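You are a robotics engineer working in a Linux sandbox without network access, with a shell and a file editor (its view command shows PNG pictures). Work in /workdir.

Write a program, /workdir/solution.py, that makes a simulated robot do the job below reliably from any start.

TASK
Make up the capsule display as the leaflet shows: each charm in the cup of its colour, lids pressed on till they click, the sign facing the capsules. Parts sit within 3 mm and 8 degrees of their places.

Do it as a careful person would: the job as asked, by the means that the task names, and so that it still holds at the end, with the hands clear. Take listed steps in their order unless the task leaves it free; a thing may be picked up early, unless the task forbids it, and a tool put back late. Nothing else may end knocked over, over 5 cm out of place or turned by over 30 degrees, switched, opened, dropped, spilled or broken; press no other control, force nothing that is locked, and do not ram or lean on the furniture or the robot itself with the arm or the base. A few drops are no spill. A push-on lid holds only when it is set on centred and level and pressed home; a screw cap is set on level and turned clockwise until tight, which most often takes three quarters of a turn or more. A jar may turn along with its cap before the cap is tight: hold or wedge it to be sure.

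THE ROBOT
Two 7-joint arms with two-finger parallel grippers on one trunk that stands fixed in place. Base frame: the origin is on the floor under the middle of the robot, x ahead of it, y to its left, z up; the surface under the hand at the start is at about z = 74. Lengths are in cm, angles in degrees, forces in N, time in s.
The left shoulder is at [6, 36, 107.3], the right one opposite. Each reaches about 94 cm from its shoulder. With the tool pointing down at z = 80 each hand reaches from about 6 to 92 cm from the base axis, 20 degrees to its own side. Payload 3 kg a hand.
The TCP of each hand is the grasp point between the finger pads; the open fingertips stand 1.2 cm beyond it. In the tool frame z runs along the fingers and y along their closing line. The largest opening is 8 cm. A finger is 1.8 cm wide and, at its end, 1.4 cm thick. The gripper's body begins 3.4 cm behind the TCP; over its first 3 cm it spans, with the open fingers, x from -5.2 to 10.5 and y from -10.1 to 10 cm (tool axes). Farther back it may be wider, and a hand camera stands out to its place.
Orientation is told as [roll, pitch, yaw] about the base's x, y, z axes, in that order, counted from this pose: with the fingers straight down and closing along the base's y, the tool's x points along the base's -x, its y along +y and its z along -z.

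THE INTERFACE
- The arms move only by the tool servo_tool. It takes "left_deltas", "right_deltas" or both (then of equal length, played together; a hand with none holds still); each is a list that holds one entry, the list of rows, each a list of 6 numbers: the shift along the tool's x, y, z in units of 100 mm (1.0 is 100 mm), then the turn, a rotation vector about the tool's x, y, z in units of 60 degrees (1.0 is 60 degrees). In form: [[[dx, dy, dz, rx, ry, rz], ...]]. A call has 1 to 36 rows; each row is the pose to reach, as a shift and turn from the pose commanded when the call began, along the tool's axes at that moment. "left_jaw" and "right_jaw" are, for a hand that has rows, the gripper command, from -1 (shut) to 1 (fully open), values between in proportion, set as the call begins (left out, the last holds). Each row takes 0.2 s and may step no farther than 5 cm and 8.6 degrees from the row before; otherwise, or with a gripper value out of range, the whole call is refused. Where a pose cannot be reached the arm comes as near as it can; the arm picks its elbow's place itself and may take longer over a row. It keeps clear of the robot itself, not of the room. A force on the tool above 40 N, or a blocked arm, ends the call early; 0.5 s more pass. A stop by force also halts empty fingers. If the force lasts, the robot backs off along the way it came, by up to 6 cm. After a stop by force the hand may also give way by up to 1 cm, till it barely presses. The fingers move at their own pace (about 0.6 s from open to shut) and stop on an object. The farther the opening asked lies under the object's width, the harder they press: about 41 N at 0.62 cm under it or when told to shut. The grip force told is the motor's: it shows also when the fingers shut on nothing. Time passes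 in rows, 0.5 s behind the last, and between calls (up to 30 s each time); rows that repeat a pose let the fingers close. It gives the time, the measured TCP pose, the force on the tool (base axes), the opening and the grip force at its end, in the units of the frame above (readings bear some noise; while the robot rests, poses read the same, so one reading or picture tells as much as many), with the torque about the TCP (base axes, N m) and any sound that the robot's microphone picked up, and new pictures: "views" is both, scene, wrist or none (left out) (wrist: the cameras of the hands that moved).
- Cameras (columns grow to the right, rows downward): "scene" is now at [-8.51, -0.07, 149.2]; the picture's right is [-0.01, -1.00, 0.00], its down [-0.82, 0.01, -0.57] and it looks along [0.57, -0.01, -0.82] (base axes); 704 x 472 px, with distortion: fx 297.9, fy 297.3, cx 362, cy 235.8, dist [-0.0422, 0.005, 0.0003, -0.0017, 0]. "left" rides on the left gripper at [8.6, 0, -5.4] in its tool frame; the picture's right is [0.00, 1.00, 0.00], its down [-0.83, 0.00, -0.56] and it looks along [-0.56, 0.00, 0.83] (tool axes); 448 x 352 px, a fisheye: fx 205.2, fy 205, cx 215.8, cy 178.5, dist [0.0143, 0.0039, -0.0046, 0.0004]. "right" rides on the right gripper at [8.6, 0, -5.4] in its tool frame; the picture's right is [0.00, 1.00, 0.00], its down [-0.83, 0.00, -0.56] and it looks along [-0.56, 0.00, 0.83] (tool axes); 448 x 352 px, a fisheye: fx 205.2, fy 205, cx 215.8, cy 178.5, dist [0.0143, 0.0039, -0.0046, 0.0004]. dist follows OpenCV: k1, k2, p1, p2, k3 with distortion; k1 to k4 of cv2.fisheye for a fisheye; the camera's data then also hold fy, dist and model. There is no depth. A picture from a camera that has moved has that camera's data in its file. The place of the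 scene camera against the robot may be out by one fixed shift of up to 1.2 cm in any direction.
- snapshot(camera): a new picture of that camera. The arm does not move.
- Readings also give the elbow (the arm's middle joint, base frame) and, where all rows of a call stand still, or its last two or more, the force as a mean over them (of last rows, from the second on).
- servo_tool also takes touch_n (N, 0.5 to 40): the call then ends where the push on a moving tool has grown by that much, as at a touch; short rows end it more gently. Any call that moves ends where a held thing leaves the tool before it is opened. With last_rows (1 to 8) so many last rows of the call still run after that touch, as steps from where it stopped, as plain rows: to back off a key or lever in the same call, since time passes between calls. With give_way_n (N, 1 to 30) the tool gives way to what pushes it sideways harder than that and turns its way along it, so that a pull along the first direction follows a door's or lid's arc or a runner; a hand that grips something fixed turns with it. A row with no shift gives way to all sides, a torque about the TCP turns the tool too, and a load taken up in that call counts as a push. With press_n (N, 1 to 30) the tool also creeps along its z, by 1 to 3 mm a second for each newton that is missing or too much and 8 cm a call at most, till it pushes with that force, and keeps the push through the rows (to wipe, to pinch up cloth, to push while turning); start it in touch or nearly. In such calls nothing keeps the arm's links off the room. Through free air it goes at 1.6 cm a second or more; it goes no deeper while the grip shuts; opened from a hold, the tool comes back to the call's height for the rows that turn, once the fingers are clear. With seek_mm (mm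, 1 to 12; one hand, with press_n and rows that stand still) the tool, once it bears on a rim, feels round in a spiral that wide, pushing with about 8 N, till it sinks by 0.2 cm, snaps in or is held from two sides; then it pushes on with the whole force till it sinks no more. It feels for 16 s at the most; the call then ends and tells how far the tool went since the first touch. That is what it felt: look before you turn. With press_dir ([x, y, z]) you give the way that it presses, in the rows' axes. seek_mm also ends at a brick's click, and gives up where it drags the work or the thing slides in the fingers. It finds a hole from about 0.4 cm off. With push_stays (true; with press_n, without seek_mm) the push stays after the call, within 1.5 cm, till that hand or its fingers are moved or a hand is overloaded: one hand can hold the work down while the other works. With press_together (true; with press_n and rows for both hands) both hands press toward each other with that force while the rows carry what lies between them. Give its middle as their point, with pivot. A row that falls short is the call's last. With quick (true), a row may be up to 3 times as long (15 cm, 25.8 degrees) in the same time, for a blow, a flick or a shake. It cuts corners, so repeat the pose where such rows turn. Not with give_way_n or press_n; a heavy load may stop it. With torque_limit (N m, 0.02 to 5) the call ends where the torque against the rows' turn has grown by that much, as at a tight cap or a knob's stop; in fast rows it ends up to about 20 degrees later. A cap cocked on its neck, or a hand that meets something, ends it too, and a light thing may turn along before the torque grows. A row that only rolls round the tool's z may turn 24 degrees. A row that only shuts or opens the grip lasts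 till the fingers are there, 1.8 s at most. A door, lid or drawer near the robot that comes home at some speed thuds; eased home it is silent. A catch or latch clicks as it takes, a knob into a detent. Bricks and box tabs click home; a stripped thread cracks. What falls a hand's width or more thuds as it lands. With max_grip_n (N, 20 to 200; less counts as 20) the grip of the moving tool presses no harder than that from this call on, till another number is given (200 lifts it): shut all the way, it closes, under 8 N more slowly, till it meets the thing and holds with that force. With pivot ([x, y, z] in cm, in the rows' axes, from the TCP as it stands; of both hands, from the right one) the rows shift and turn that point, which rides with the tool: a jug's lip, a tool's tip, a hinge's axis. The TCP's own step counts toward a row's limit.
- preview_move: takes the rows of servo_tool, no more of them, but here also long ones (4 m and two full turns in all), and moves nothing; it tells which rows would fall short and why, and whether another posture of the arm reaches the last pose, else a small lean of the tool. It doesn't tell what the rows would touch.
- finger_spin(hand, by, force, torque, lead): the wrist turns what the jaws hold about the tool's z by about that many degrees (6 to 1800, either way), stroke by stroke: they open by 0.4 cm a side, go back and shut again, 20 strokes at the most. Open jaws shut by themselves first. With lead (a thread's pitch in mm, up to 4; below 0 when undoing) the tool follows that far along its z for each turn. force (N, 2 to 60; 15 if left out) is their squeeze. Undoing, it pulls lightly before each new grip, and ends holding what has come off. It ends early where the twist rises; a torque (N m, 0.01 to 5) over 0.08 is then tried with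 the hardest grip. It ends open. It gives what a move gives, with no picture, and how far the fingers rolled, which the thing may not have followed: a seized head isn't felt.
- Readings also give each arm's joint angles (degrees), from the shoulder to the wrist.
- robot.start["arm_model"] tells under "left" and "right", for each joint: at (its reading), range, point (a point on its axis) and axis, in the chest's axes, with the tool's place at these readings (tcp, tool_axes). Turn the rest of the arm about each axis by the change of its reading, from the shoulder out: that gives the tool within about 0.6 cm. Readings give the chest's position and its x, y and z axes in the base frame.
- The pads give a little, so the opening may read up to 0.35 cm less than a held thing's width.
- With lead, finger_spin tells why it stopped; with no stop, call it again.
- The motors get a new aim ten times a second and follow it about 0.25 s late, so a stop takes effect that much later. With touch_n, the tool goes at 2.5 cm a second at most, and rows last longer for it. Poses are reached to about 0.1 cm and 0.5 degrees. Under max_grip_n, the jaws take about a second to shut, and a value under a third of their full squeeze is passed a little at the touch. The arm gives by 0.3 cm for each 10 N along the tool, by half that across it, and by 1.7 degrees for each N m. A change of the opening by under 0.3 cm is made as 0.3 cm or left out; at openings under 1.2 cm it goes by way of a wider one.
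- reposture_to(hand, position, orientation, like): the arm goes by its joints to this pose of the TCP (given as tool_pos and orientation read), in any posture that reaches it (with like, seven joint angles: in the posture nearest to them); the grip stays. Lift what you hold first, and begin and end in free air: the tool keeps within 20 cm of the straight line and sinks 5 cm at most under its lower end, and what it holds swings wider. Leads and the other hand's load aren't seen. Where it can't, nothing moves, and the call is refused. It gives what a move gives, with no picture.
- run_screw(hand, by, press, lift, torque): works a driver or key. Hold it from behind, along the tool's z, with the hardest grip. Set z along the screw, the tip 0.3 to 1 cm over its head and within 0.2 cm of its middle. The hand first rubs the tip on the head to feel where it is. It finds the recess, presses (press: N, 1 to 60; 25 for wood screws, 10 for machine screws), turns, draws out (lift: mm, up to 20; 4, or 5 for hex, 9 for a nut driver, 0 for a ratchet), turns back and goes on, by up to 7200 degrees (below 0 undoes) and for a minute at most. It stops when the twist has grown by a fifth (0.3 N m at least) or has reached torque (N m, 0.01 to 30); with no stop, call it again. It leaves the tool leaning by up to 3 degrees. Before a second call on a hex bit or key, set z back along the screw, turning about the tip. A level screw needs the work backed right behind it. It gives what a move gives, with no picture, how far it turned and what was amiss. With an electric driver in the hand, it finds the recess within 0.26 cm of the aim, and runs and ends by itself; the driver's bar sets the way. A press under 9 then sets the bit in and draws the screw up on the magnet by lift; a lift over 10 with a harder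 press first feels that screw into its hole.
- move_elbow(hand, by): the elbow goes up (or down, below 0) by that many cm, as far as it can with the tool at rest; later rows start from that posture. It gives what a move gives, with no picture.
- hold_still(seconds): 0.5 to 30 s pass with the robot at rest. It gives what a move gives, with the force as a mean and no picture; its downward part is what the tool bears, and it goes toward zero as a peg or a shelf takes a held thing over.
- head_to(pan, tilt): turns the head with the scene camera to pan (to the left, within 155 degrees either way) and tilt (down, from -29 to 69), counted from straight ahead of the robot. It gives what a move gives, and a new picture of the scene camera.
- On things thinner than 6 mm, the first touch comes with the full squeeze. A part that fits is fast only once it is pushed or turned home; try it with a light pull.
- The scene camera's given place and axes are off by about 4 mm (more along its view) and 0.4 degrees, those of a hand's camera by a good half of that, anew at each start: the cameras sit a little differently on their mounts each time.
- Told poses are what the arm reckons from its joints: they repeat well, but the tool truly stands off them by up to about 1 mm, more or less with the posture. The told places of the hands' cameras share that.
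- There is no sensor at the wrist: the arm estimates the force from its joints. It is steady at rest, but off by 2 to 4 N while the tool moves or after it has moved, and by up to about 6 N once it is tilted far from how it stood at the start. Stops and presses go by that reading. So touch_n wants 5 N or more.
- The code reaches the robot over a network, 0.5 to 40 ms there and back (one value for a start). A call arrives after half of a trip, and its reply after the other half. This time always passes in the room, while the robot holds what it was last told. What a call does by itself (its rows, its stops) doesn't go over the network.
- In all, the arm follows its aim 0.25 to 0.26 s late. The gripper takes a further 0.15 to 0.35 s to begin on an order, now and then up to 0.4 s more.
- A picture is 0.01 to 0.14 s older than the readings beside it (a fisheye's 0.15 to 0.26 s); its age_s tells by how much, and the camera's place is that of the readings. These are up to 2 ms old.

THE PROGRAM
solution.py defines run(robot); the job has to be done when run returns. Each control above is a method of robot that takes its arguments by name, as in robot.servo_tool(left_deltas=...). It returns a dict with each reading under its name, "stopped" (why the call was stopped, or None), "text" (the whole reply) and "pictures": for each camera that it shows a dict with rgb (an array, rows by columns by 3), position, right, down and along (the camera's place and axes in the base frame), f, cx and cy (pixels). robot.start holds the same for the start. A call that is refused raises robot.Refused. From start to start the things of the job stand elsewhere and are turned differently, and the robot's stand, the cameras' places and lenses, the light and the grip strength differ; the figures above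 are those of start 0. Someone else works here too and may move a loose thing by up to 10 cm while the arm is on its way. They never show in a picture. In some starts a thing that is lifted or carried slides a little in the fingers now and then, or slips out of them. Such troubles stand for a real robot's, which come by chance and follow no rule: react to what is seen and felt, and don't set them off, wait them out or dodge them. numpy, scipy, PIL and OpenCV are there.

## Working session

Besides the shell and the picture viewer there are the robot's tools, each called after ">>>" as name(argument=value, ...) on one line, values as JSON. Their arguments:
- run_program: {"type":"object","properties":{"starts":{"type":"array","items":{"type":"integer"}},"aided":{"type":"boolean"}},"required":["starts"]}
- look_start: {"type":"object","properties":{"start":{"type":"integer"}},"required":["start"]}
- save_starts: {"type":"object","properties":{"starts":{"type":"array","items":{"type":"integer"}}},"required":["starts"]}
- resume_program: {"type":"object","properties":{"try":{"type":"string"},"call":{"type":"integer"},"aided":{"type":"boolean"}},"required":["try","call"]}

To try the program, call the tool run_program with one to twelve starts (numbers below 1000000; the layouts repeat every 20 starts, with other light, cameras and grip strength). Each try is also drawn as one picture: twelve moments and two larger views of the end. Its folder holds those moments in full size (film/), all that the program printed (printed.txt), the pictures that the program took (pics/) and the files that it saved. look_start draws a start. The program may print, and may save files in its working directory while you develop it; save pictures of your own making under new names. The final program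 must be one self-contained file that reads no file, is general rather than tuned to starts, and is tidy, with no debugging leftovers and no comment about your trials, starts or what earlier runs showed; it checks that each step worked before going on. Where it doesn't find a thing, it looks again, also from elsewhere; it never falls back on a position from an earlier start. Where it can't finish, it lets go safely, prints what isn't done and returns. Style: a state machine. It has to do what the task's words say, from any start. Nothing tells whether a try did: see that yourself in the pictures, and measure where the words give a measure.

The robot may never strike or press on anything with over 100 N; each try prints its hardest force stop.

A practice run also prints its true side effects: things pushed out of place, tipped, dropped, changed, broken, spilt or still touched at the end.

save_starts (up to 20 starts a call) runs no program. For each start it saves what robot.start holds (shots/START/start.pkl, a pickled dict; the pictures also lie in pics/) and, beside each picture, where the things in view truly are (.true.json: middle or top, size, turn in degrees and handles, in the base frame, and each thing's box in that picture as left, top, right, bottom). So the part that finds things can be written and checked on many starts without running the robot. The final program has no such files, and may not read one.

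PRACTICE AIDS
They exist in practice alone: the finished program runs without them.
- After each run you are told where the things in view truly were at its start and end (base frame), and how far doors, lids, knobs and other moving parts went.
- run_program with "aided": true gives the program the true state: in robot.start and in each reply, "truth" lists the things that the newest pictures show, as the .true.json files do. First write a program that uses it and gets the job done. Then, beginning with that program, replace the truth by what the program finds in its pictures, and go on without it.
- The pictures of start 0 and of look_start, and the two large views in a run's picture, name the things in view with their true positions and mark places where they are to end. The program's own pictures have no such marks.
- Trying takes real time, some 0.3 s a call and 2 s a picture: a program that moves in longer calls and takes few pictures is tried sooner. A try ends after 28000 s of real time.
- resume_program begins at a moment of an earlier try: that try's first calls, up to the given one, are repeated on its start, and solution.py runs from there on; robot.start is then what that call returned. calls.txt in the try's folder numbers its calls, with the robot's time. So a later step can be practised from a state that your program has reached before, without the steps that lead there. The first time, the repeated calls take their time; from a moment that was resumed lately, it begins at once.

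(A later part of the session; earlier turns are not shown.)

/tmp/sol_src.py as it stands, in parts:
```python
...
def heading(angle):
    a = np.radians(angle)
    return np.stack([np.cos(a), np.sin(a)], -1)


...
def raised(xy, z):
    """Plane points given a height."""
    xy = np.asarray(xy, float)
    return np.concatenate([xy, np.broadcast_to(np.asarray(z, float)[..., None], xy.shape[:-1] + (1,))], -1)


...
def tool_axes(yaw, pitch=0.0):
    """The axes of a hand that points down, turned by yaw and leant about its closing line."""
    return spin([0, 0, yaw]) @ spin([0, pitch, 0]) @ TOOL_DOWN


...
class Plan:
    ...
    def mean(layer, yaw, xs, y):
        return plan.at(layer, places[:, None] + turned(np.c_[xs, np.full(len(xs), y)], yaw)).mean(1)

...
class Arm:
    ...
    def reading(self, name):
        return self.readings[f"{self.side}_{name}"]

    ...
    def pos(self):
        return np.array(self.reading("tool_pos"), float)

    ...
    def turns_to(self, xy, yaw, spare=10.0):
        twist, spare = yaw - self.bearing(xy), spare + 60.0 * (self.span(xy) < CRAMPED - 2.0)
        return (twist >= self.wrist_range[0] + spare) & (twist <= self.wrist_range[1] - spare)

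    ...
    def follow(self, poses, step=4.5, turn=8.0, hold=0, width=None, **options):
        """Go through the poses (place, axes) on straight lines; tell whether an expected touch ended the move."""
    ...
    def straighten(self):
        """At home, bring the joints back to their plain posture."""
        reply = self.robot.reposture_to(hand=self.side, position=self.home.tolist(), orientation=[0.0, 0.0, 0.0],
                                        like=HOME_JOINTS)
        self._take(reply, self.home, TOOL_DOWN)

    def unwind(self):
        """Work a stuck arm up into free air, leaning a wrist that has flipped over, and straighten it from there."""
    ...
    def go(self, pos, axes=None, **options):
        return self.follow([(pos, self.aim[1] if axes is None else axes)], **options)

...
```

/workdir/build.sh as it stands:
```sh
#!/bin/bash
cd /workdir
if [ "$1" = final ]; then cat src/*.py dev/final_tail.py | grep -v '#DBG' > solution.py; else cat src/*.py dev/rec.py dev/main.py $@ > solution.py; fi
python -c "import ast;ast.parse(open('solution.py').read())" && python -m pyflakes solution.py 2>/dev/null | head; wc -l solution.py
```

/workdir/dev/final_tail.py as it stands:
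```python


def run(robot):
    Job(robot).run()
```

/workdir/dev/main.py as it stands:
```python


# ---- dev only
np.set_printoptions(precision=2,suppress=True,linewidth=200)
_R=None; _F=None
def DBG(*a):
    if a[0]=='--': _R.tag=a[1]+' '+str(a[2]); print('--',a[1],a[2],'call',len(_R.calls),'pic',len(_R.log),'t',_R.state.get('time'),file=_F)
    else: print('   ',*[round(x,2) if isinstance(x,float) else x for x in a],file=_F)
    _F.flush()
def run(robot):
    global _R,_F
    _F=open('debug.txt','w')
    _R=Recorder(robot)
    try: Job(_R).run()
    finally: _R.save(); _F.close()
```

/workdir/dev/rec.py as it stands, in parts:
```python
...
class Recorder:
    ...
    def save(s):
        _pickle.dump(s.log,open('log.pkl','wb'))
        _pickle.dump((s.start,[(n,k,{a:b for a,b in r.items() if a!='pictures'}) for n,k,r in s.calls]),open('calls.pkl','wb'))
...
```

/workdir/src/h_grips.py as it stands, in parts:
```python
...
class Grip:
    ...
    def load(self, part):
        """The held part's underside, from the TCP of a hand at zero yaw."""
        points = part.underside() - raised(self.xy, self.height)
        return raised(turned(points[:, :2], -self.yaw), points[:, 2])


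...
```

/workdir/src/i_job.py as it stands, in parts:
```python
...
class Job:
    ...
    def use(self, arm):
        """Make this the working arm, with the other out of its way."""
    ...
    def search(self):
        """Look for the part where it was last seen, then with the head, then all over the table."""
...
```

```bash
cd /workdir && grep -h DROP runs/0*/debug.txt | cut -c1-170 | sort -k2,2 -k3,4 -s | head -130; cat > dev/t_dropdir.py <<'EOF'
import re,glob,numpy as np,collections,sys
D=collections.defaultdict(list)
for f in sorted(glob.glob(f'/workdir/runs/{sys.argv[1]}/debug.txt')):
    last=prev=None;yaw=None;side=None
    for l in open(f):
        if l.startswith('-- '): prev,last=last,l.split()[1]; col=l.split()[3].strip("')") if '(' in l else None
        elif l.strip().startswith('move '):
            t=l.split(')')[-1].split() if l.rstrip().endswith('None') else None
            if t: yaw=float(t[2]); side=l.split()[2]
        elif 'charm in' in l and prev=='drop_charm':
            n=[float(x) for x in re.findall(r'-?\d+\.\d*',l)]
            d=np.array(n[0:2])-np.array(n[2:4])  # charm - seat
            a=np.radians(yaw); D[col].append((d@[np.cos(a),np.sin(a)],d@[-np.sin(a),np.cos(a)],n[4],side=='left'))
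for c,v in D.items():
    v=np.array(v); print(c,len(v),'mean',v[:,:2].mean(0).round(2),'sd',v[:,:2].std(0).round(2)); print('  x',np.sort(v[:,0]).round(1)[::3]); print('  y',np.sort(v[:,1]).round(1)[::3])
EOF
python dev/t_dropdir.py '0[23]*'
```

```text
    DROP blue 1.9 0.35 270 w 1.63 d(x,y) [0. 0.] dyaw 0.0 tilt 1 0 z 76.3 74.8
    DROP blue 1.9 0.35 0 w 1.63 d(x,y) [0. 0.] dyaw 0.0 tilt 0 0 z 76.3 74.8
    DROP blue 1.9 0.35 0 w 1.63 d(x,y) [0. 0.] dyaw 0.0 tilt 0 0 z 76.3 74.8
    DROP blue 1.9 0.35 180 w 1.63 d(x,y) [-0.01  0.51] dyaw 0.0 tilt 1 0 z 76.3 74.8
    DROP blue 1.9 0.35 180 w 1.63 d(x,y) [0. 0.] dyaw 0.0 tilt 0 0 z 76.4 74.8
    DROP blue 1.9 0.35 180 w 1.63 d(x,y) [0. 0.] dyaw 0.0 tilt 0 0 z 76.3 74.8
    DROP blue 1.9 0.8 270 w 1.63 d(x,y) [0. 0.] dyaw 0.0 tilt 0 0 z 76.3 74.8
    DROP blue 1.9 0.8 270 w 1.63 d(x,y) [0. 0.] dyaw 0.0 tilt 0 0 z 76.3 74.8
    DROP blue 1.9 0.8 0 w 1.63 d(x,y) [0. 0.] dyaw 0.0 tilt 0 0 z 76.3 74.8
    DROP blue 1.9 0.8 180 w 1.63 d(x,y) [0. 0.] dyaw 0.0 tilt 0 0 z 76.3 74.8
    DROP blue 1.9 0.8 180 w 1.63 d(x,y) [0. 0.] dyaw 0.0 tilt 0 0 z 76.2 74.8
    DROP blue 1.9 0.8 180 w 1.63 d(x,y) [0. 0.] dyaw 0.0 tilt 0 0 z 76.3 74.8
    DROP blue 1.9 5.0 270 w 1.63 d(x,y) [ 0.06 -0.08] dyaw 0.0 tilt 0 0 z 76.2 74.8
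    DROP blue 1.9 5.0 270 w 1.63 d(x,y) [ 0.07 -2.42] dyaw 0.0 tilt 0 0 z 76.3 74.8
    DROP blue 1.9 5.0 0 w 1.63 d(x,y) [0. 0.] dyaw 0.0 tilt 0 0 z 76.3 74.8
    DROP blue 1.9 5.0 180 w 1.63 d(x,y) [0. 0.] dyaw 0.0 tilt 1 0 z 76.3 74.8
    DROP blue 1.9 5.0 180 w 1.63 d(x,y) [0. 0.] dyaw 0.0 tilt 0 0 z 76.3 74.8
    DROP blue 1.9 5.0 180 w 1.63 d(x,y) [0. 0.] dyaw 0.0 tilt 0 0 z 76.4 74.8
    DROP blue 2.15 0.8 270 w 1.6 d(x,y) [0. 0.] dyaw 0.0 tilt 0 0 z 76.1 74.8
    DROP blue 2.15 0.8 0 w 1.6 d(x,y) [0. 0.] dyaw 0.0 tilt 0 0 z 76.1 74.8
    DROP blue 2.15 0.8 0 w 1.6 d(x,y) [ 0.03 -0.5 ] dyaw 0.0 tilt 1 0 z 76.1 74.8
    DROP blue 2.15 0.8 180 w 1.63 d(x,y) [0. 0.] dyaw 0.0 tilt 0 0 z 76.1 74.8
    DROP blue 2.15 0.8 180 w 1.63 d(x,y) [0. 0.] dyaw 0.0 tilt 0 0 z 76.0 74.8
    DROP blue 2.15 0.8 180 w 1.63 d(x,y) [0. 0.] dyaw 0.0 tilt 0 0 z 76.1 74.8
    DROP blue 2.15 5.0 270 w 1.6 d(x,y) [0. 0.] dyaw 0.0 tilt 1 0 z 76.1 74.8
    DROP blue 2.15 5.0 0 w 1.6 d(x,y) [0. 0.] dyaw 0.0 tilt 0 0 z 76.1 74.8
    DROP blue 2.15 5.0 0 w 1.6 d(x,y) [0. 0.] dyaw 0.0 tilt 0 0 z 76.1 74.8
    DROP blue 2.15 5.0 180 w 1.63 d(x,y) [-0.03 -0.2 ] dyaw 0.0 tilt 0 0 z 76.0 74.8
    DROP blue 2.15 5.0 180 w 1.63 d(x,y) [0. 0.] dyaw 0.0 tilt 0 0 z 76.1 74.8
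    DROP blue 2.15 5.0 180 w 1.63 d(x,y) [0. 0.] dyaw 0.0 tilt 0 0 z 76.0 74.8
    DROP green 1.9 0.35 90 w 1.87 d(x,y) [0. 0.] dyaw 0.0 tilt 1 0 z 76.4 74.6
    DROP green 1.9 0.35 90 w 1.87 d(x,y) [0. 0.] dyaw 0.0 tilt 1 0 z 76.4 74.6
    DROP green 1.9 0.35 90 w 1.87 d(x,y) [0. 0.] dyaw 0.0 tilt 0 0 z 76.4 74.6
    DROP green 1.9 0.35 90 w 1.89 d(x,y) [ 0. -0.] dyaw 0.0 tilt 0 0 z 76.4 74.6
    DROP green 1.9 0.35 90 w 1.89 d(x,y) [ 0. -0.] dyaw 0.0 tilt 0 0 z 76.4 74.6
    DROP green 1.9 0.35 90 w 1.89 d(x,y) [ 0. -0.] dyaw 0.0 tilt 0 0 z 76.3 74.6
    DROP green 1.9 0.8 90 w 1.87 d(x,y) [-0.04  0.09] dyaw 0.0 tilt 0 0 z 76.4 74.6
    DROP green 1.9 0.8 90 w 1.87 d(x,y) [0. 0.] dyaw 0.0 tilt 0 0 z 76.4 74.6
    DROP green 1.9 0.8 90 w 1.87 d(x,y) [ 0.04 -0.09] dyaw 0.0 tilt 0 0 z 76.5 74.6
    DROP green 1.9 0.8 90 w 1.89 d(x,y) [ 0. -0.] dyaw 0.0 tilt 0 0 z 76.4 74.6
    DROP green 1.9 0.8 90 w 1.89 d(x,y) [-0.01 -0.1 ] dyaw 0.0 tilt 0 0 z 76.4 74.6
    DROP green 1.9 0.8 90 w 1.89 d(x,y) [ 0. -0.] dyaw 0.0 tilt 0 0 z 76.4 74.6
    DROP green 1.9 5.0 90 w 1.87 d(x,y) [-0.09 -0.04] dyaw 0.0 tilt 0 0 z 76.4 74.6
    DROP green 1.9 5.0 90 w 1.87 d(x,y) [0. 0.] dyaw 0.0 tilt 0 0 z 76.4 74.6
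    DROP green 1.9 5.0 90 w 1.87 d(x,y) [0. 0.] dyaw 0.0 tilt 0 0 z 76.4 74.6
    DROP green 1.9 5.0 90 w 1.89 d(x,y) [ 0. -0.] dyaw 0.0 tilt 0 0 z 76.4 74.6
    DROP green 1.9 5.0 90 w 1.89 d(x,y) [ 0.1  -0.01] dyaw 0.0 tilt 0 0 z 76.4 74.6
    DROP green 1.9 5.0 90 w 1.89 d(x,y) [-0.01 -0.1 ] dyaw 0.0 tilt 0 0 z 76.4 74.6
    DROP green 2.15 0.8 90 w 1.87 d(x,y) [-0.22  0.02] dyaw 0.0 tilt 0 0 z 76.2 74.6
    DROP green 2.15 0.8 90 w 1.87 d(x,y) [0. 0.] dyaw 0.0 tilt 0 0 z 76.1 74.6
    DROP green 2.15 0.8 90 w 1.87 d(x,y) [0. 0.] dyaw 0.0 tilt 0 0 z 76.1 74.6
    DROP green 2.15 0.8 90 w 1.89 d(x,y) [ 0.1  -0.01] dyaw -1.0 tilt 0 0 z 76.2 74.6
    DROP green 2.15 0.8 90 w 1.89 d(x,y) [0.11 0.09] dyaw 0.0 tilt 0 0 z 76.1 74.6
    DROP green 2.15 0.8 90 w 1.89 d(x,y) [-0.1   0.01] dyaw -1.0 tilt 0 0 z 76.2 74.6
    DROP green 2.15 5.0 90 w 1.87 d(x,y) [0. 0.] dyaw 0.0 tilt 0 0 z 76.1 74.6
    DROP green 2.15 5.0 90 w 1.87 d(x,y) [0. 0.] dyaw 0.0 tilt 0 0 z 76.1 74.6
    DROP green 2.15 5.0 90 w 1.87 d(x,y) [ 0.04 -0.09] dyaw 0.0 tilt 0 0 z 76.2 74.6
    DROP green 2.15 5.0 90 w 1.89 d(x,y) [0.11 0.09] dyaw 0.0 tilt 0 0 z 76.1 74.6
    DROP green 2.15 5.0 90 w 1.89 d(x,y) [ 0. -0.] dyaw 0.0 tilt 0 0 z 76.1 74.6
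    DROP green 2.15 5.0 90 w 1.89 d(x,y) [ 0. -0.] dyaw 0.0 tilt 0 0 z 76.2 74.6
    DROP pink 1.9 0.35 0 w 2.11 d(x,y) [0. 0.] dyaw 0.0 tilt 0 0 z 76.4 74.6
    DROP pink 1.9 0.35 0 w 2.11 d(x,y) [0. 0.] dyaw 0.0 tilt 0 0 z 76.3 74.6
    DROP pink 1.9 0.35 0 w 2.11 d(x,y) [0. 0.] dyaw 0.0 tilt 0 0 z 76.4 74.6
    DROP pink 1.9 0.8 0 w 2.11 d(x,y) [0. 0.] dyaw 0.0 tilt 0 0 z 76.4 74.6
    DROP pink 1.9 0.8 0 w 2.11 d(x,y) [0. 0.] dyaw 0.0 tilt 0 0 z 76.4 74.6
    DROP pink 1.9 0.8 0 w 2.11 d(x,y) [0. 0.] dyaw 0.0 tilt 0 0 z 76.3 74.6
    DROP pink 1.9 5.0 0 w 2.11 d(x,y) [0. 0.] dyaw 0.0 tilt 0 0 z 76.4 74.6
    DROP pink 1.9 5.0 0 w 2.11 d(x,y) [0. 0.] dyaw 0.0 tilt 0 0 z 76.4 74.6
    DROP pink 1.9 5.0 0 w 2.11 d(x,y) [0. 0.] dyaw 0.0 tilt 0 0 z 76.4 74.6
    DROP pink 2.15 0.8 0 w 2.11 d(x,y) [-0.01 -0.1 ] dyaw 0.0 tilt 0 0 z 76.1 74.6
    DROP pink 2.15 0.8 0 w 2.11 d(x,y) [0. 0.] dyaw 0.0 tilt 0 0 z 76.2 74.6
    DROP pink 2.15 0.8 0 w 2.11 d(x,y) [0. 0.] dyaw 0.0 tilt 0 0 z 76.1 74.6
    DROP pink 2.15 5.0 0 w 2.11 d(x,y) [0. 0.] dyaw 0.0 tilt 0 0 z 76.1 74.6
    DROP pink 2.15 5.0 0 w 2.07 d(x,y) [0. 0.] dyaw 0.0 tilt 0 0 z 76.2 74.6
    DROP pink 2.15 5.0 0 w 2.11 d(x,y) [0. 0.] dyaw 0.0 tilt 0 0 z 76.1 74.6
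    DROP yellow 1.9 0.35 324 w 2.18 d(x,y) [0.12 0.07] dyaw 0.0 tilt 0 0 z 76.4 74.6
    DROP yellow 1.9 0.35 324 w 2.18 d(x,y) [0. 0.] dyaw 0.0 tilt 0 0 z 76.4 74.6
    DROP yellow 1.9 0.35 324 w 2.18 d(x,y) [0. 0.] dyaw 0.0 tilt 0 0 z 76.4 74.6
    DROP yellow 1.9 0.8 324 w 2.18 d(x,y) [0.02 0.1 ] dyaw 0.0 tilt 0 0 z 76.4 74.6
    DROP yellow 1.9 0.8 324 w 2.18 d(x,y) [0. 0.] dyaw 0.0 tilt 0 0 z 76.4 74.6
    DROP yellow 1.9 0.8 324 w 2.18 d(x,y) [0. 0.] dyaw 0.0 tilt 0 0 z 76.4 74.6
    DROP yellow 1.9 5.0 324 w 2.18 d(x,y) [0. 0.] dyaw 0.0 tilt 0 0 z 76.4 74.6
    DROP yellow 1.9 5.0 324 w 2.18 d(x,y) [-0.1   0.02] dyaw 0.0 tilt 0 0 z 76.4 74.6
    DROP yellow 1.9 5.0 324 w 2.18 d(x,y) [0. 0.] dyaw 0.0 tilt 0 0 z 76.4 74.6
    DROP yellow 2.15 0.8 324 w 2.18 d(x,y) [0. 0.] dyaw 0.0 tilt 0 0 z 76.2 74.6
    DROP yellow 2.15 0.8 324 w 2.18 d(x,y) [0. 0.] dyaw 0.0 tilt 0 0 z 76.2 74.6
    DROP yellow 2.15 0.8 324 w 2.18 d(x,y) [0. 0.] dyaw 0.0 tilt 0 0 z 76.2 74.6
    DROP yellow 2.15 5.0 324 w 2.18 d(x,y) [-0.02 -0.1 ] dyaw 0.0 tilt 0 0 z 76.1 74.6
    DROP yellow 2.15 5.0 324 w 2.18 d(x,y) [-0.02 -0.1 ] dyaw 0.0 tilt 0 0 z 76.1 74.6
    DROP yellow 2.15 5.0 324 w 2.18 d(x,y) [0. 0.] dyaw 0.0 tilt 1 0 z 76.2 74.6
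blue 53 mean [0.06 0.01] sd [0.2  0.18]
  x [-0.3 -0.2 -0.1 -0.1 -0.  -0.  -0.   0.   0.   0.   0.   0.1  0.1  0.1
  0.1  0.2  0.4  0.6]
  y [-0.8 -0.1 -0.1 -0.1 -0.  -0.  -0.  -0.   0.   0.   0.   0.1  0.1  0.1
  0.1  0.2  0.2  0.3]
pink 52 mean [ 0.07 -0.06] sd [0.2  0.21]
  x [-0.4 -0.3 -0.1 -0.1 -0.  -0.  -0.   0.   0.1  0.1  0.1  0.1  0.2  0.2
  0.2  0.3  0.4  0.5]
  y [-0.6 -0.5 -0.3 -0.3 -0.2 -0.1 -0.1 -0.1 -0.  -0.  -0.   0.   0.   0.1
  0.1  0.2  0.2  0.5]
yellow 55 mean [0.06 0.01] sd [0.2  0.19]
  x [-0.4 -0.2 -0.2 -0.1 -0.1 -0.1 -0.  -0.   0.   0.   0.1  0.1  0.1  0.1
  0.1  0.2  0.3  0.5  0.6]
  y [-0.4 -0.2 -0.2 -0.1 -0.1 -0.1 -0.1 -0.  -0.  -0.   0.   0.   0.1  0.1
  0.1  0.1  0.2  0.3  0.6]
green 51 mean [ 0.01 -0.02] sd [0.2  0.24]
  x [-0.5 -0.3 -0.2 -0.2 -0.1 -0.1 -0.1 -0.  -0.   0.   0.   0.   0.1  0.1
  0.2  0.2  0.5]
  y [-0.7 -0.4 -0.3 -0.2 -0.2 -0.1 -0.1 -0.   0.   0.   0.1  0.1  0.1  0.2
  0.2  0.2  0.3]
```

```bash
cd /workdir && for s in 4 9 13; do echo "=== $s"; awk '/pouring/{print; p=1} p&&/measure charm/&&!/None/{print; p=0}' runs/043_start$s/debug.txt | cut -c1-150; done; cat src/e_room.py; cat dev/pv.py dev/e_pv.py
```

```text
=== 4
    pouring right -60.0 2.0 105.34 [30.5   7.   77.85  0.    0.    0.  ]
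    measure charm [ 58.38 -12.7   74.     0.     0.   224.78] upright
    pouring right 50.0 1.41 104.46 [30.5   5.5  77.85  0.    0.    0.  ]
    measure charm [ 51.91 -16.62  74.     0.     0.   204.84] upright
    pouring right 50.0 1.45 104.46 [30.5   5.5  77.85  0.    0.    0.  ]
    measure charm [ 30.56   1.75  74.     0.     0.   185.72] tipped
    pouring right -50.0 2.0 104.46 [30.5   5.5  77.85  0.    0.    0.  ]
=== 9
    pouring left -60.0 2.0 -67.91 [45.5  34.   81.25  0.    0.    0.  ]
    measure charm [43.62 32.87 74.    0.    0.   49.  ] upright
    pouring right -50.0 1.51 -50.84 [ 57.5  -23.    79.11   0.     0.     0.  ]
    measure charm [  64.58  -16.25   74.      0.      0.   -147.71] tipped
    pouring right -50.0 1.45 116.66 [30.5  -5.   77.85  0.    0.    0.  ]
=== 13
    pouring right 80.0 2.0 104.44 [30.5   5.5  77.85  0.    0.    0.  ]
    pouring right 80.0 2.0 103.51 [30.5   4.   77.85  0.    0.    0.  ]
    pouring right 90.0 2.0 103.51 [30.5   4.   77.85  0.    0.    0.  ]
    measure charm [ 37.82 -15.01  74.     0.     0.    33.81] upright
    pouring right 130.0 1.41 123.51 [30.5   4.   77.85  0.    0.    0.  ]
    measure charm [ 26.71   3.59  74.     0.     0.   388.63] upright
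    pouring left -130.0 1.43 -117.56 [30.5   4.   77.85  0.    0.    0.  ]
    pouring left -130.0 1.51 -117.56 [30.5   4.   77.85  0.    0.    0.  ]
    pouring left -130.0 1.47 -117.56 [30.5   4.   77.85  0.    0.    0.  ]
    measure charm [ 63.77  28.95  74.     0.     0.   220.77] upright
    pouring left -60.0 2.0 -117.56 [30.5   4.   77.85  0.    0.    0.  ]
    measure charm [ 35.36  -3.22  74.     0.     0.   190.35] upright


# ---------------------------------------------------------------------------- clearance
@dataclass
class Prism:
    """An upright obstacle: a rectangle with rounded corners; with a rise, a ramp up along its y."""
    xy: np.ndarray
    top: float
    yaw: float = 0.0
    half: tuple = (0.0, 0.0)
    radius: float = 0.0
    rise: float = 0.0

    def distance(self, xy):
        beyond = np.abs(turned(np.asarray(xy) - self.xy, -self.yaw)) - self.half
        return np.linalg.norm(np.maximum(beyond, 0), axis=-1) + np.minimum(beyond.max(-1), 0) - self.radius

    def corners(self, margin):
        half = np.array(self.half) + self.radius + margin
        xy = self.xy + turned(half * [(1, 1), (1, -1), (-1, -1), (-1, 1)], self.yaw)
        return np.vstack([raised(xy, TABLE_Z), raised(xy, self.top_at(xy, margin))])

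    def height(self, xy, margin):
        return np.where(self.distance(xy) <= margin, self.top_at(xy, margin), TABLE_Z)

    def top_at(self, xy, margin):
        into = turned(xy - self.xy, -self.yaw)[..., 1] + self.half[1] + margin
        return np.minimum(self.top, TABLE_Z + self.rise * into) if self.rise else self.top


class Relief:
    """The height of the table and of what stands on it, everything widened by a margin."""
    CELL, CORNER, SHAPE = 0.2, np.array([0.0, -90.0]), np.array([600, 900])

    def __init__(self, prisms, margin):
        self.map = np.full(self.SHAPE, TABLE_Z, np.float32)
        for prism in prisms:
            span = np.hypot(*prism.half) + prism.radius + margin + self.CELL
            (i0, j0), (i1, j1) = self._cell(prism.xy - span), self._cell(prism.xy + span)
            xy = np.moveaxis(np.mgrid[i0:i1, j0:j1], 0, -1) * self.CELL + self.CORNER
            self.map[i0:i1, j0:j1] = np.maximum(self.map[i0:i1, j0:j1], prism.height(xy, margin))

    def _cell(self, xy):
        return np.clip(np.rint((xy - self.CORNER) / self.CELL).astype(int), 0, self.SHAPE - 1)

    def at(self, xy):
        cell = self._cell(np.asarray(xy, float))
        return self.map[cell[..., 0], cell[..., 1]]

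    def lowest(self, shape, xy, yaw):
        """The lowest height of the TCP at which a hand of this shape stays clear."""
        return (self.at(spread(shape, xy, yaw)) - shape[:, 2]).max(-1)


def spread(shape, xy, yaw):
    return np.asarray(xy, float)[..., None, :] + turned(shape[:, :2], np.asarray(yaw, float)[..., None])


def hand_shape(width, pitch=0.0):
    """Points on the underside of a hand at zero yaw, from its TCP."""
    half, across = width / 2, (-0.9, 0.0, 0.9)
    finger = np.vstack([grid(across, half + np.array([0.0, 0.7, 1.4]), TIP), grid(across, [half + 1.8], -0.9),
                        grid(across, [half + 2.2], -1.5), grid((-1.1, 0.0, 1.1), [half + 2.6], -2.0)])
    body = [grid(np.linspace(-2.2, 2.2, n), np.linspace(-10.2, 10.2, 18), z) for n, z in ((5, -3.4), (2, -7.0))]
    plug = [grid((-5.2, -4.1, -3.0), (-1.8, -0.6, 0.6, 1.8), z) for z in (-4.1, -7.0)]
    camera = grid(np.linspace(3.0, 11.0, 8), (-1.8, -0.6, 0.6, 1.8), -4.4)
    wrist = [raised(circle(6.0, 16), z) for z in (-9.5, -15.0, -22.0)]
    return np.vstack([finger, finger * (1, -1, 1), *body, *plug, camera, *wrist]) @ tool_axes(0.0, pitch).T


def room_left(prisms, shape, xy, yaw, z):
    """The level distance, up to ROOM, between a hand and whatever reaches up to it."""
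    points, level = spread(shape, xy, yaw), z + shape[:, 2] - 0.25
    room = np.full(points.shape[:-2], ROOM if level.min() > TABLE_Z - 0.15 else -9.0)
    for prism in prisms:
        low = level < prism.top
        if low.any() and prism.distance(xy).min() < 25.0:
            gap = prism.distance(points[..., low, :])
            if prism.rise:
                gap = np.maximum(gap, (level[low] - prism.top_at(points[..., low, :], 0.0)) / prism.rise)
            room = np.minimum(room, gap.min(-1))
    return room
from ds import *
import json
from PIL import Image
np.set_printoptions(precision=2,suppress=True,linewidth=200)
S.DBG=lambda *a:None
CAM=np.column_stack([[0,1,0],[-0.8278,0,-0.561],[-0.561,0,0.8278]])
def views(run):
    out=[]
    for f in sorted(glob.glob(f'/workdir/runs/{run}/pics/*.json'),key=lambda f:int(f.split('/')[-1].split('_')[0])):
        if 'true' in f: continue
        k,cam=f.split('/')[-1][:-5].split('_'); p=json.load(open(f)); p['rgb']=np.array(Image.open(f[:-4]+'png').convert('RGB'))
        if cam=='scene' or int(k)==0: continue
        R=np.column_stack([p['right'],p['down'],p['along']])@CAM.T
        out.append((int(k),cam,S.View(p,(np.array(p['position'])-R@(8.6,0,-5.4),R,8.0))))
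    return out
def calibrated(run,block):
    V=views(run); M={}
    for cam in('left','right'):
        vs=[v for k,c,v in V if c==cam][:4]; M[cam]=np.zeros(6)
        pose,q=S.fit(vs,S.block_solid(),S.standing(block,74,block[2]),(0,1,5),(12,8,5,3,2),M[cam])
    for k,c,v in V: v.remount(M[c])
    return V,pose
def story(run,block,colours=S.COLOURS,last=False):
    V,pose=calibrated(run,block); B=S.Bench(); B.block=pose; res={}
    for k,cam,v in V:
        for c in colours:
            seat=B.seat('charm',c)
            if np.linalg.norm(v.pos[:2]-seat[:2])>2.6 or not 87<v.pos[2]<89.5: continue
            cups=[S.Part('cup',d,B.seat('cup',d)[:2],z=S.WELL_Z+2).prism().corners(0.1) for d in S.COLOURS]
            p,q=S.fit([v.without(cups)],S.block_solid((),True),B.block,(0,1,5),(10,5,2),damping=50.)
            if q>0.6: B.block=p
            seat=B.seat('charm',c)
            cup,qn=S.fit([v],S.NECKS[c],B.seat('cup',c),(0,1),(5,3,2))
            ch=S.covered_charm(v,c,seat)
            loc=lambda d:S.turned(d[:2],-seat[5])
            res.setdefault(c,[]).append((k,cam,v,loc(cup-seat),np.r_[loc(ch-seat),ch[5]-seat[5]],seat))
    return res
if __name__=='__main__':
    res=story(sys.argv[1],np.array(sys.argv[2:5],float),sys.argv[5:] or S.COLOURS); ims=[]; lab=[]
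    for c,rs in res.items():
        for k,cam,v,cup,ch,seat in rs:
            print(c,k,cam,'cup',cup,'charm',ch); ims.append(crop(v,seat[:3]+(0,0,1.3),52,2.4)[0]); lab.append(f'{c} {k}')
    sheet(ims,min(6,len(ims)),'/workdir/v/a.png',lab)


class Job(Job):
    def survey(self):
        self.use(None)
        first=True
        for arm in self.arms:
          for bearing in (-45,):
            for span in (35,42,50,58,66):
                xy=arm.shoulder+span*heading(bearing*arm.sign); line=''
                for twist in range(-150,151,30):
                    yaw=bearing*arm.sign+twist
                    if not arm.turns_to(xy,yaw): line+='    . '; continue
                    pos,axes=arm.aim
                    rows=[(raised(xy,92),tool_axes(yaw/2,0)),(raised(xy,86),tool_axes(yaw,-30))]+[(raised(xy,81),tool_axes(yaw,p)) for p in range(0,111,10)]
                    d=[[*(axes.T@(p-pos)/10),*(Rotation.from_matrix(axes.T@a).as_rotvec(degrees=True)/60)] for p,a in rows]
                    r=self.robot.preview_move(**{arm.side+'_deltas':[np.array(d).tolist()]})
                    import re
                    m=re.search(r'[Rr]ows? (\d+)',r['text'])
                    DBG(arm.side,span,twist,r['text'][:400].replace('\n',' | '))
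                    if first: print({k:v for k,v in r.items() if k!='pictures'}); first=False
                    line+='%5s '%(m.group(1) if m else 'ok')
                print(arm.side,span,line)
        return None
```

```bash
cd /workdir && python - <<'EOF'
import pickle
from PIL import Image
import numpy as np
ims=[]
for run in ("043_start4","043_start9","043_start13"):
    L=pickle.load(open(f'/workdir/runs/{run}/log.pkl','rb'))
    for l in L:
        if l['tag'].startswith('pour'): 
            ims.append(l['pic']['rgb']); print(run,l['tag'],l['call'],[(t['name'],t['centre']) for t in (l['truth'] or []) if 'charm' in t['name']])
ims=ims[:16]
while len(ims)%4: ims.append(ims[0]*0)
Image.fromarray(np.vstack([np.hstack(ims[k:k+4]) for k in range(0,len(ims),4)])).save('/workdir/v/a.png')
EOF
```

```text
043_start4 pour ('cup', 'pink') 143 [('heart charm', [30.7, 5.1, 80.7]), ('star charm', [58.4, -12.7, 74.6]), ('dice charm', [51.9, -16.5, 74.8]), ('bear charm', [52.5, 21.2, 74.6])]
043_start4 pour ('cup', 'yellow') 250 [('heart charm', [47.7, 11.0, 76.4]), ('star charm', [30.5, 4.9, 78.7]), ('dice charm', [51.9, -16.5, 74.8]), ('bear charm', [52.5, 21.2, 74.6])]
043_start4 pour ('cup', 'yellow') 261 [('heart charm', [47.7, 11.0, 76.4]), ('star charm', [30.5, 4.6, 79.1]), ('dice charm', [51.9, -16.5, 74.8]), ('bear charm', [52.5, 21.2, 74.6])]
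043_start4 pour ('cup', 'blue') 378 [('heart charm', [47.7, 11.0, 76.4]), ('star charm', [47.9, 4.4, 76.4]), ('dice charm', [30.6, 1.8, 74.8]), ('bear charm', [52.5, 21.2, 74.6])]
043_start4 pour ('cup', 'green') 515 [('heart charm', [47.7, 11.0, 76.4]), ('star charm', [47.9, 4.4, 76.4]), ('dice charm', [47.9, -2.5, 76.6]), ('bear charm', [31.5, 3.8, 80.7])]
043_start9 pour ('cup', 'pink') 140 [('heart charm', [43.7, 32.8, 74.6]), ('star charm', [61.5, 8.2, 74.6]), ('dice charm', [28.2, 14.5, 74.8]), ('bear charm', [27.0, 21.7, 74.6])]
043_start9 pour ('cup', 'yellow') 223 [('heart charm', [47.5, 16.2, 76.4]), ('star charm', [64.5, -16.3, 74.9]), ('dice charm', [28.2, 14.5, 74.8]), ('bear charm', [27.0, 21.7, 74.6])]
043_start9 pour ('cup', 'blue') 341 [('heart charm', [47.5, 16.2, 76.4]), ('star charm', [47.8, 9.3, 76.4]), ('dice charm', [30.6, -5.7, 78.9]), ('bear charm', [27.0, 21.7, 74.6])]
043_start13 pour ('cup', 'pink') 143 [('heart charm', [21.9, -0.8, 5.3]), ('star charm', [37.8, -14.9, 74.6]), ('dice charm', [37.8, -19.1, 74.8]), ('bear charm', [63.8, 28.8, 74.6])]
043_start13 pour ('cup', 'pink') 260 [('star charm', [37.8, -14.9, 74.6]), ('dice charm', [37.8, -19.1, 74.8]), ('bear charm', [63.8, 28.8, 74.6])]
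043_start13 pour ('cup', 'pink') 383 [('star charm', [37.8, -14.9, 74.6]), ('dice charm', [37.8, -19.1, 74.8]), ('bear charm', [63.8, 28.8, 74.6])]
043_start13 pour ('cup', 'yellow') 516 [('star charm', [26.7, 3.8, 74.6]), ('dice charm', [37.8, -19.1, 74.8]), ('bear charm', [63.8, 28.8, 74.6])]
043_start13 pour ('cup', 'blue') 609 [('star charm', [54.9, -6.1, 76.4]), ('dice charm', [13.2, 23.7, 4.1]), ('bear charm', [63.8, 28.8, 74.6]), ('charm tin', [44.5, -70.0, 74.8])]
043_start13 pour ('cup', 'blue') 671 [('star charm', [54.9, -6.1, 76.4]), ('bear charm', [63.8, 28.8, 74.6]), ('charm tin', [44.5, -70.0, 74.8])]
043_start13 pour ('cup', 'blue') 733 [('star charm', [54.9, -6.1, 76.4]), ('bear charm', [63.8, 28.8, 74.6]), ('charm tin', [44.5, -70.0, 74.8])]
043_start13 pour ('cup', 'green') 865 [('star charm', [54.8, -6.1, 76.4]), ('bear charm', [35.3, -3.3, 74.6]), ('charm tin', [44.5, -70.0, 74.8])]
```

View /workdir/v/a.png

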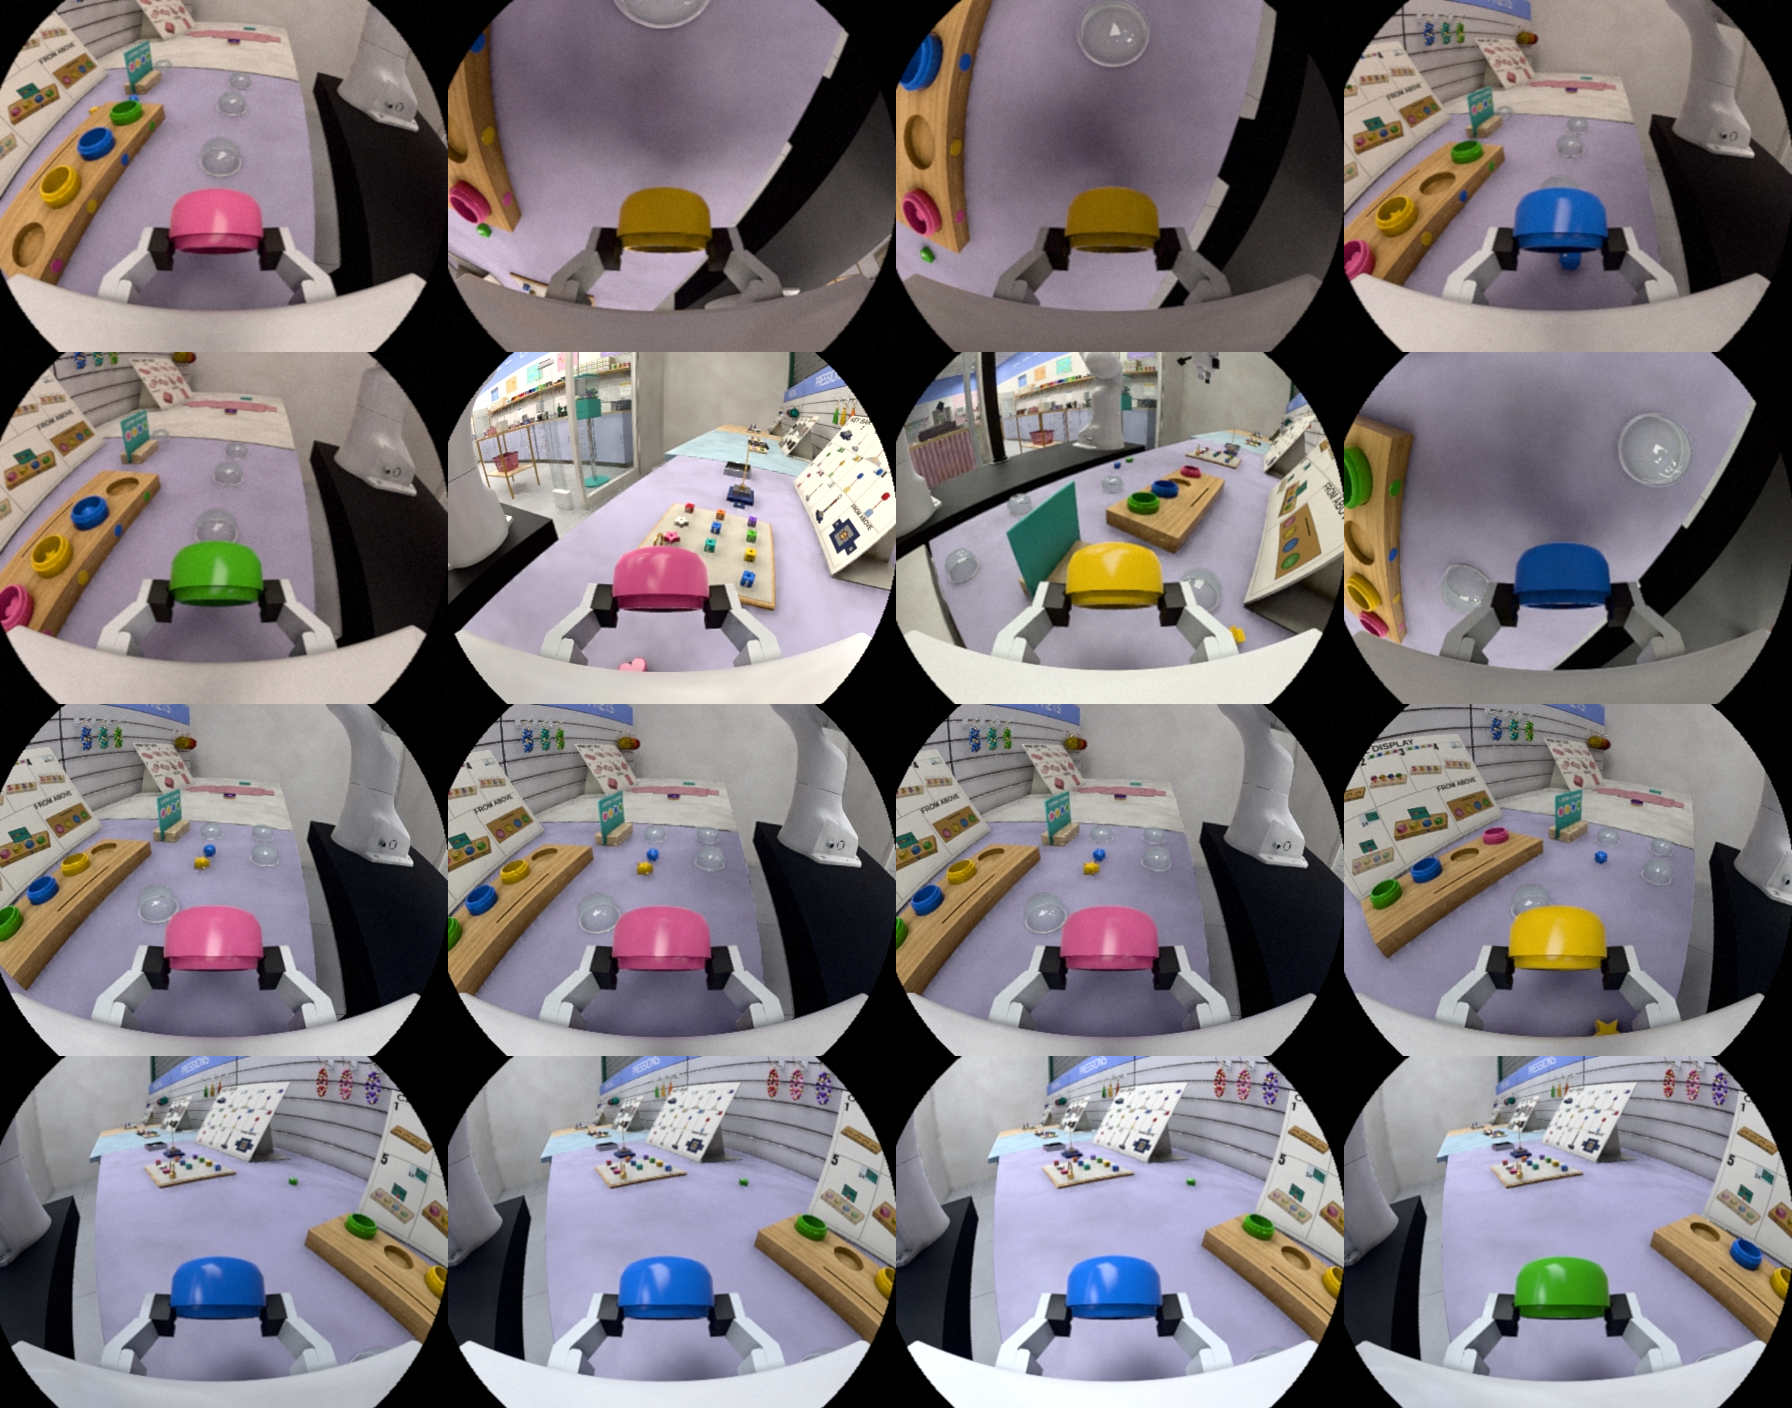

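```bash
cd /workdir && grep -l "measure cup.*\(tipped\|askew\|inverted\)" runs/*/debug.txt; python - <<'EOF'
import pickle,glob,re
for f in sorted(glob.glob('/workdir/runs/*/debug.txt')):
    if not re.search(r'measure cup.*(tipped|askew|inverted)',open(f).read()): continue
    try: L=pickle.load(open(f.replace('debug.txt','log.pkl'),'rb'))
    except Exception as e: continue
    seen=set()
    for l in L:
        for t in l['truth'] or []:
            if 'cup' in t['name'] and t.get('tilt',0)>12:
                k=(t['tilt']//5,round(t['centre'][2],1))
                if k not in seen: seen.add(k); print(f.split('/')[-2],l['tag'],t['tilt'],t['centre'])
EOF
```

```text
runs/015_start1/debug.txt
runs/015_start13/debug.txt
runs/015_start9/debug.txt
runs/017_start1/debug.txt
runs/017_start3/debug.txt
runs/017_start9/debug.txt
runs/030_start103/debug.txt
015_start1 check_cup ('cup', 'pink') 33 [46.9, 10.4, 77.5]
015_start1 locate ('cup', 'pink') 180 [33.2, 13.0, 75.3]
015_start1 take ('cup', 'pink') 180 [33.2, 13.1, 75.4]
015_start13 search ('cup', 'pink') 27 [54.7, -6.9, 77.4]
015_start13 locate ('cup', 'pink') 180 [39.5, 7.1, 75.3]
015_start13 take ('cup', 'pink') 180 [39.5, 7.3, 75.4]
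015_start9 search ('cup', 'pink') 66 [50.2, 21.9, 76.3]
017_start1 check_cup ('cup', 'pink') 14 [47.0, 16.0, 77.1]
017_start1 check_cup ('cup', 'green') 33 [47.9, -4.5, 77.5]
017_start1 take ('cup', 'green') 29 [47.7, -4.6, 77.4]
017_start3 check_cup ('cup', 'yellow') 28 [66.7, -2.3, 77.4]
017_start3 take ('cup', 'yellow') 26 [66.7, -2.5, 77.5]
017_start3 search ('cup', 'blue') 50 [62.4, -10.1, 76.2]
017_start3 take ('cup', 'blue') 50 [62.4, -10.0, 76.3]
017_start3 check_cup ('cup', 'green') 57 [64.4, -17.6, 76.3]
017_start3 take ('cup', 'green') 58 [64.4, -17.5, 76.4]
017_start9 search ('cup', 'pink') 90 [51.7, 23.1, 76.4]
017_start9 take ('cup', 'pink') 90 [54.6, 31.2, 76.3]
017_start9 check_cup ('cup', 'yellow') 56 [42.1, 8.7, 76.3]
017_start9 check_cup ('cup', 'blue') 133 [39.1, 3.0, 76.3]
017_start9 locate ('cup', 'blue') 180 [24.4, -3.7, 75.3]
017_start9 take ('cup', 'blue') 180 [24.4, -3.7, 75.4]
```

```bash
cd /workdir && cat > dev/e_sweep.py <<'EOF'


class Job(Job):
    def survey(self):
        self.use(None)
        arm=self.arms[int(self.robot.start['left_tool_pos'][0]*10)%2]
        bearing=118*arm.sign
        for span in (40,47,54,61,68):
            for twist in (-130,-105,-85,-65,-45,45,65,85):
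                xy=arm.shoulder+span*heading(bearing)
                if not arm.turns_to(xy,bearing+twist): DBG('SW',arm.side,span,twist,'no'); continue
                J=[]
                try:
                    if arm.twisted: arm.straighten()
                    if arm.pos[2]>100:
                        b0=arm.bearing(arm.pos[:2])
                        arm.follow([(raised(arm.shoulder+45*heading(b),104),tool_axes(b)) for b in np.linspace(b0,bearing,12)])
                    y0=arm.yaw
                    arm.follow([(arm.aim[0],tool_axes(y)) for y in np.linspace(y0,bearing+twist,10)]+[(raised(xy,77),tool_axes(bearing+twist))])
                    for p in (0,-30,60,-30,0):
                        arm.go(raised(xy,77),tool_axes(bearing+twist,p),turn=6.0,hold=1); J.append([int(x) for x in arm.reading('joint angles')[2:]])
                    DBG('SW',arm.side,span,twist,J)
                except Setback as e:
                    DBG('SW',arm.side,span,twist,J,'FAIL',str(e)[:60],arm.reading('joint angles')); arm.unwind()
        return None
EOF
./build.sh dev/e_sweep.py; python -c "
import pickle
for s in range(8): print(s,int(pickle.load(open(f'/workdir/shots/{s}/start.pkl','rb'))['left_tool_pos'][0]*10)%2)"
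```

```text
2173 solution.py
0 1
1 0
2 1
3 0
4 1
5 0
6 0
7 1
```

>>> run_program(starts=[0,1], aided=true)

```text
start 0: the program ran to its end; ended at 717 s after 243 calls; force stops 0; side effects: none; picture: runs/044_start0/film.png
truly, at the start (base frame, cm): capsule display block middle [53.0, 15.2, 75.2], turned -90.0 degrees; capsule cup middle [31.1, 11.8, 75.3], turned 173.0 degrees; heart charm middle [37.2, -6.4, 74.6], turned 31.0 degrees; capsule cup middle [30.6, 19.3, 75.3], turned 88.0 degrees; star charm middle [43.1, -4.2, 74.6], turned 62.0 degrees; capsule cup middle [43.9, 34.6, 75.3], turned -32.0 degrees; dice charm middle [61.5, 13.3, 74.8], turned -133.0 degrees; capsule cup middle [61.6, 35.0, 75.3], turned 69.0 degrees; bear charm middle [42.5, 12.1, 74.6], turned -138.0 degrees; capsule sign middle [42.9, -17.1, 78.8], turned -65.0 degrees; capsule lid middle [28.5, 2.4, 75.3], turned 81.0 degrees; capsule lid middle [39.3, 6.0, 75.3], turned -5.0 degrees; capsule lid middle [51.1, -6.4, 75.3], turned 112.0 degrees; capsule lid middle [27.7, -20.2, 75.3], turned -53.0 degrees; leaflet middle [76.1, 8.3, 87.3], turned -90.0 degrees; bead cluster keyring middle [89.9, -35.0, 104.3], turned -96.0 degrees
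truly, at the end (base frame, cm): capsule display block middle [53.0, 15.2, 75.2], turned -90.0 degrees; capsule cup middle [31.1, 11.8, 75.3], turned 173.0 degrees; heart charm middle [37.2, -6.4, 74.6], turned 31.0 degrees; capsule cup middle [30.6, 19.3, 75.3], turned 88.0 degrees; star charm middle [43.1, -4.2, 74.6], turned 62.0 degrees; capsule cup middle [43.9, 34.6, 75.3], turned -32.0 degrees; dice charm middle [61.5, 13.3, 74.8], turned -133.0 degrees; capsule cup middle [61.6, 35.0, 75.3], turned 69.0 degrees; bear charm middle [42.5, 12.1, 74.6], turned -138.0 degrees; capsule sign middle [42.9, -17.1, 78.8], turned -65.0 degrees; capsule lid middle [28.5, 2.4, 75.3], turned 81.0 degrees; capsule lid middle [39.3, 6.0, 75.3], turned -5.0 degrees; capsule lid middle [51.1, -6.4, 75.3], turned 112.0 degrees; capsule lid middle [27.7, -20.2, 75.3], turned -53.0 degrees; screw-on key ring middle [39.9, 51.5, 77.0], turned -90.0 degrees; star bead middle [40.0, 56.2, 75.4], turned -90.0 degrees
Not done: cup of the pink capsule, cup of the yellow capsule, cup of the blue capsule, cup of the green capsule, charm of the pink capsule, charm of the yellow capsule, charm of the blue capsule, charm of the green capsule, lid of the pink capsule, lid of the yellow capsule, lid of the blue capsule, lid of the green capsule, sign

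start 1: the program ran to its end; ended at 776 s after 271 calls; force stops 0; side effects: none; picture: runs/044_start1/film.png
truly, at the start (base frame, cm): capsule display block middle [48.4, 5.6, 75.2], turned -91.0 degrees; capsule cup middle [36.8, -5.8, 75.3], turned 152.0 degrees; heart charm middle [29.7, -2.0, 74.6], turned 28.0 degrees; capsule cup middle [55.5, 24.4, 75.3], turned 69.0 degrees; star charm middle [36.7, 4.4, 74.6], turned 123.0 degrees; capsule cup middle [38.0, 27.3, 75.3], turned -179.0 degrees; dice charm middle [32.0, -17.4, 74.8], turned -58.0 degrees; capsule cup middle [60.5, 33.5, 75.3], turned 122.0 degrees; bear charm middle [53.6, 36.3, 74.6], turned 177.0 degrees; capsule sign middle [49.8, -22.9, 78.8], turned -74.0 degrees; capsule lid middle [39.1, -15.4, 75.3], turned -92.0 degrees; capsule lid middle [59.3, -11.7, 75.3], turned -105.0 degrees; capsule lid middle [29.2, -24.9, 75.3], turned 171.0 degrees; capsule lid middle [40.5, -25.9, 75.3], turned 87.0 degrees; bead loop middle [89.9, 29.5, 104.1], turned -86.0 degrees; sign rest middle [49.8, -22.9, 75.1], turned -74.0 degrees
truly, at the end (base frame, cm): capsule display block middle [48.4, 5.6, 75.2], turned -91.0 degrees; capsule cup middle [36.8, -5.8, 75.3], turned 152.0 degrees; heart charm middle [29.7, -2.0, 74.6], turned 28.0 degrees; capsule cup middle [55.5, 24.4, 75.3], turned 69.0 degrees; star charm middle [36.7, 4.4, 74.6], turned 123.0 degrees; capsule cup middle [38.0, 27.3, 75.3], turned -179.0 degrees; dice charm middle [32.0, -17.4, 74.8], turned -58.0 degrees; capsule cup middle [60.5, 33.5, 75.3], turned 122.0 degrees; bear charm middle [53.6, 36.3, 74.6], turned 177.0 degrees; capsule sign middle [49.8, -22.9, 78.8], turned -74.0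 degrees; capsule lid middle [39.1, -15.4, 75.3], turned -92.0 degrees; capsule lid middle [59.3, -11.7, 75.3], turned -105.0 degrees; capsule lid middle [29.2, -24.9, 75.3], turned 171.0 degrees; capsule lid middle [40.5, -25.9, 75.3], turned 87.0 degrees; charm tin middle [44.5, -65.0, 74.8], turned -90.0 degrees; sign rest middle [49.8, -22.9, 75.1], turned -74.0 degrees
Not done: cup of the pink capsule, cup of the yellow capsule, cup of the blue capsule, cup of the green capsule, charm of the pink capsule, charm of the yellow capsule, charm of the blue capsule, charm of the green capsule, lid of the pink capsule, lid of the yellow capsule, lid of the blue capsule, lid of the green capsule, sign
```

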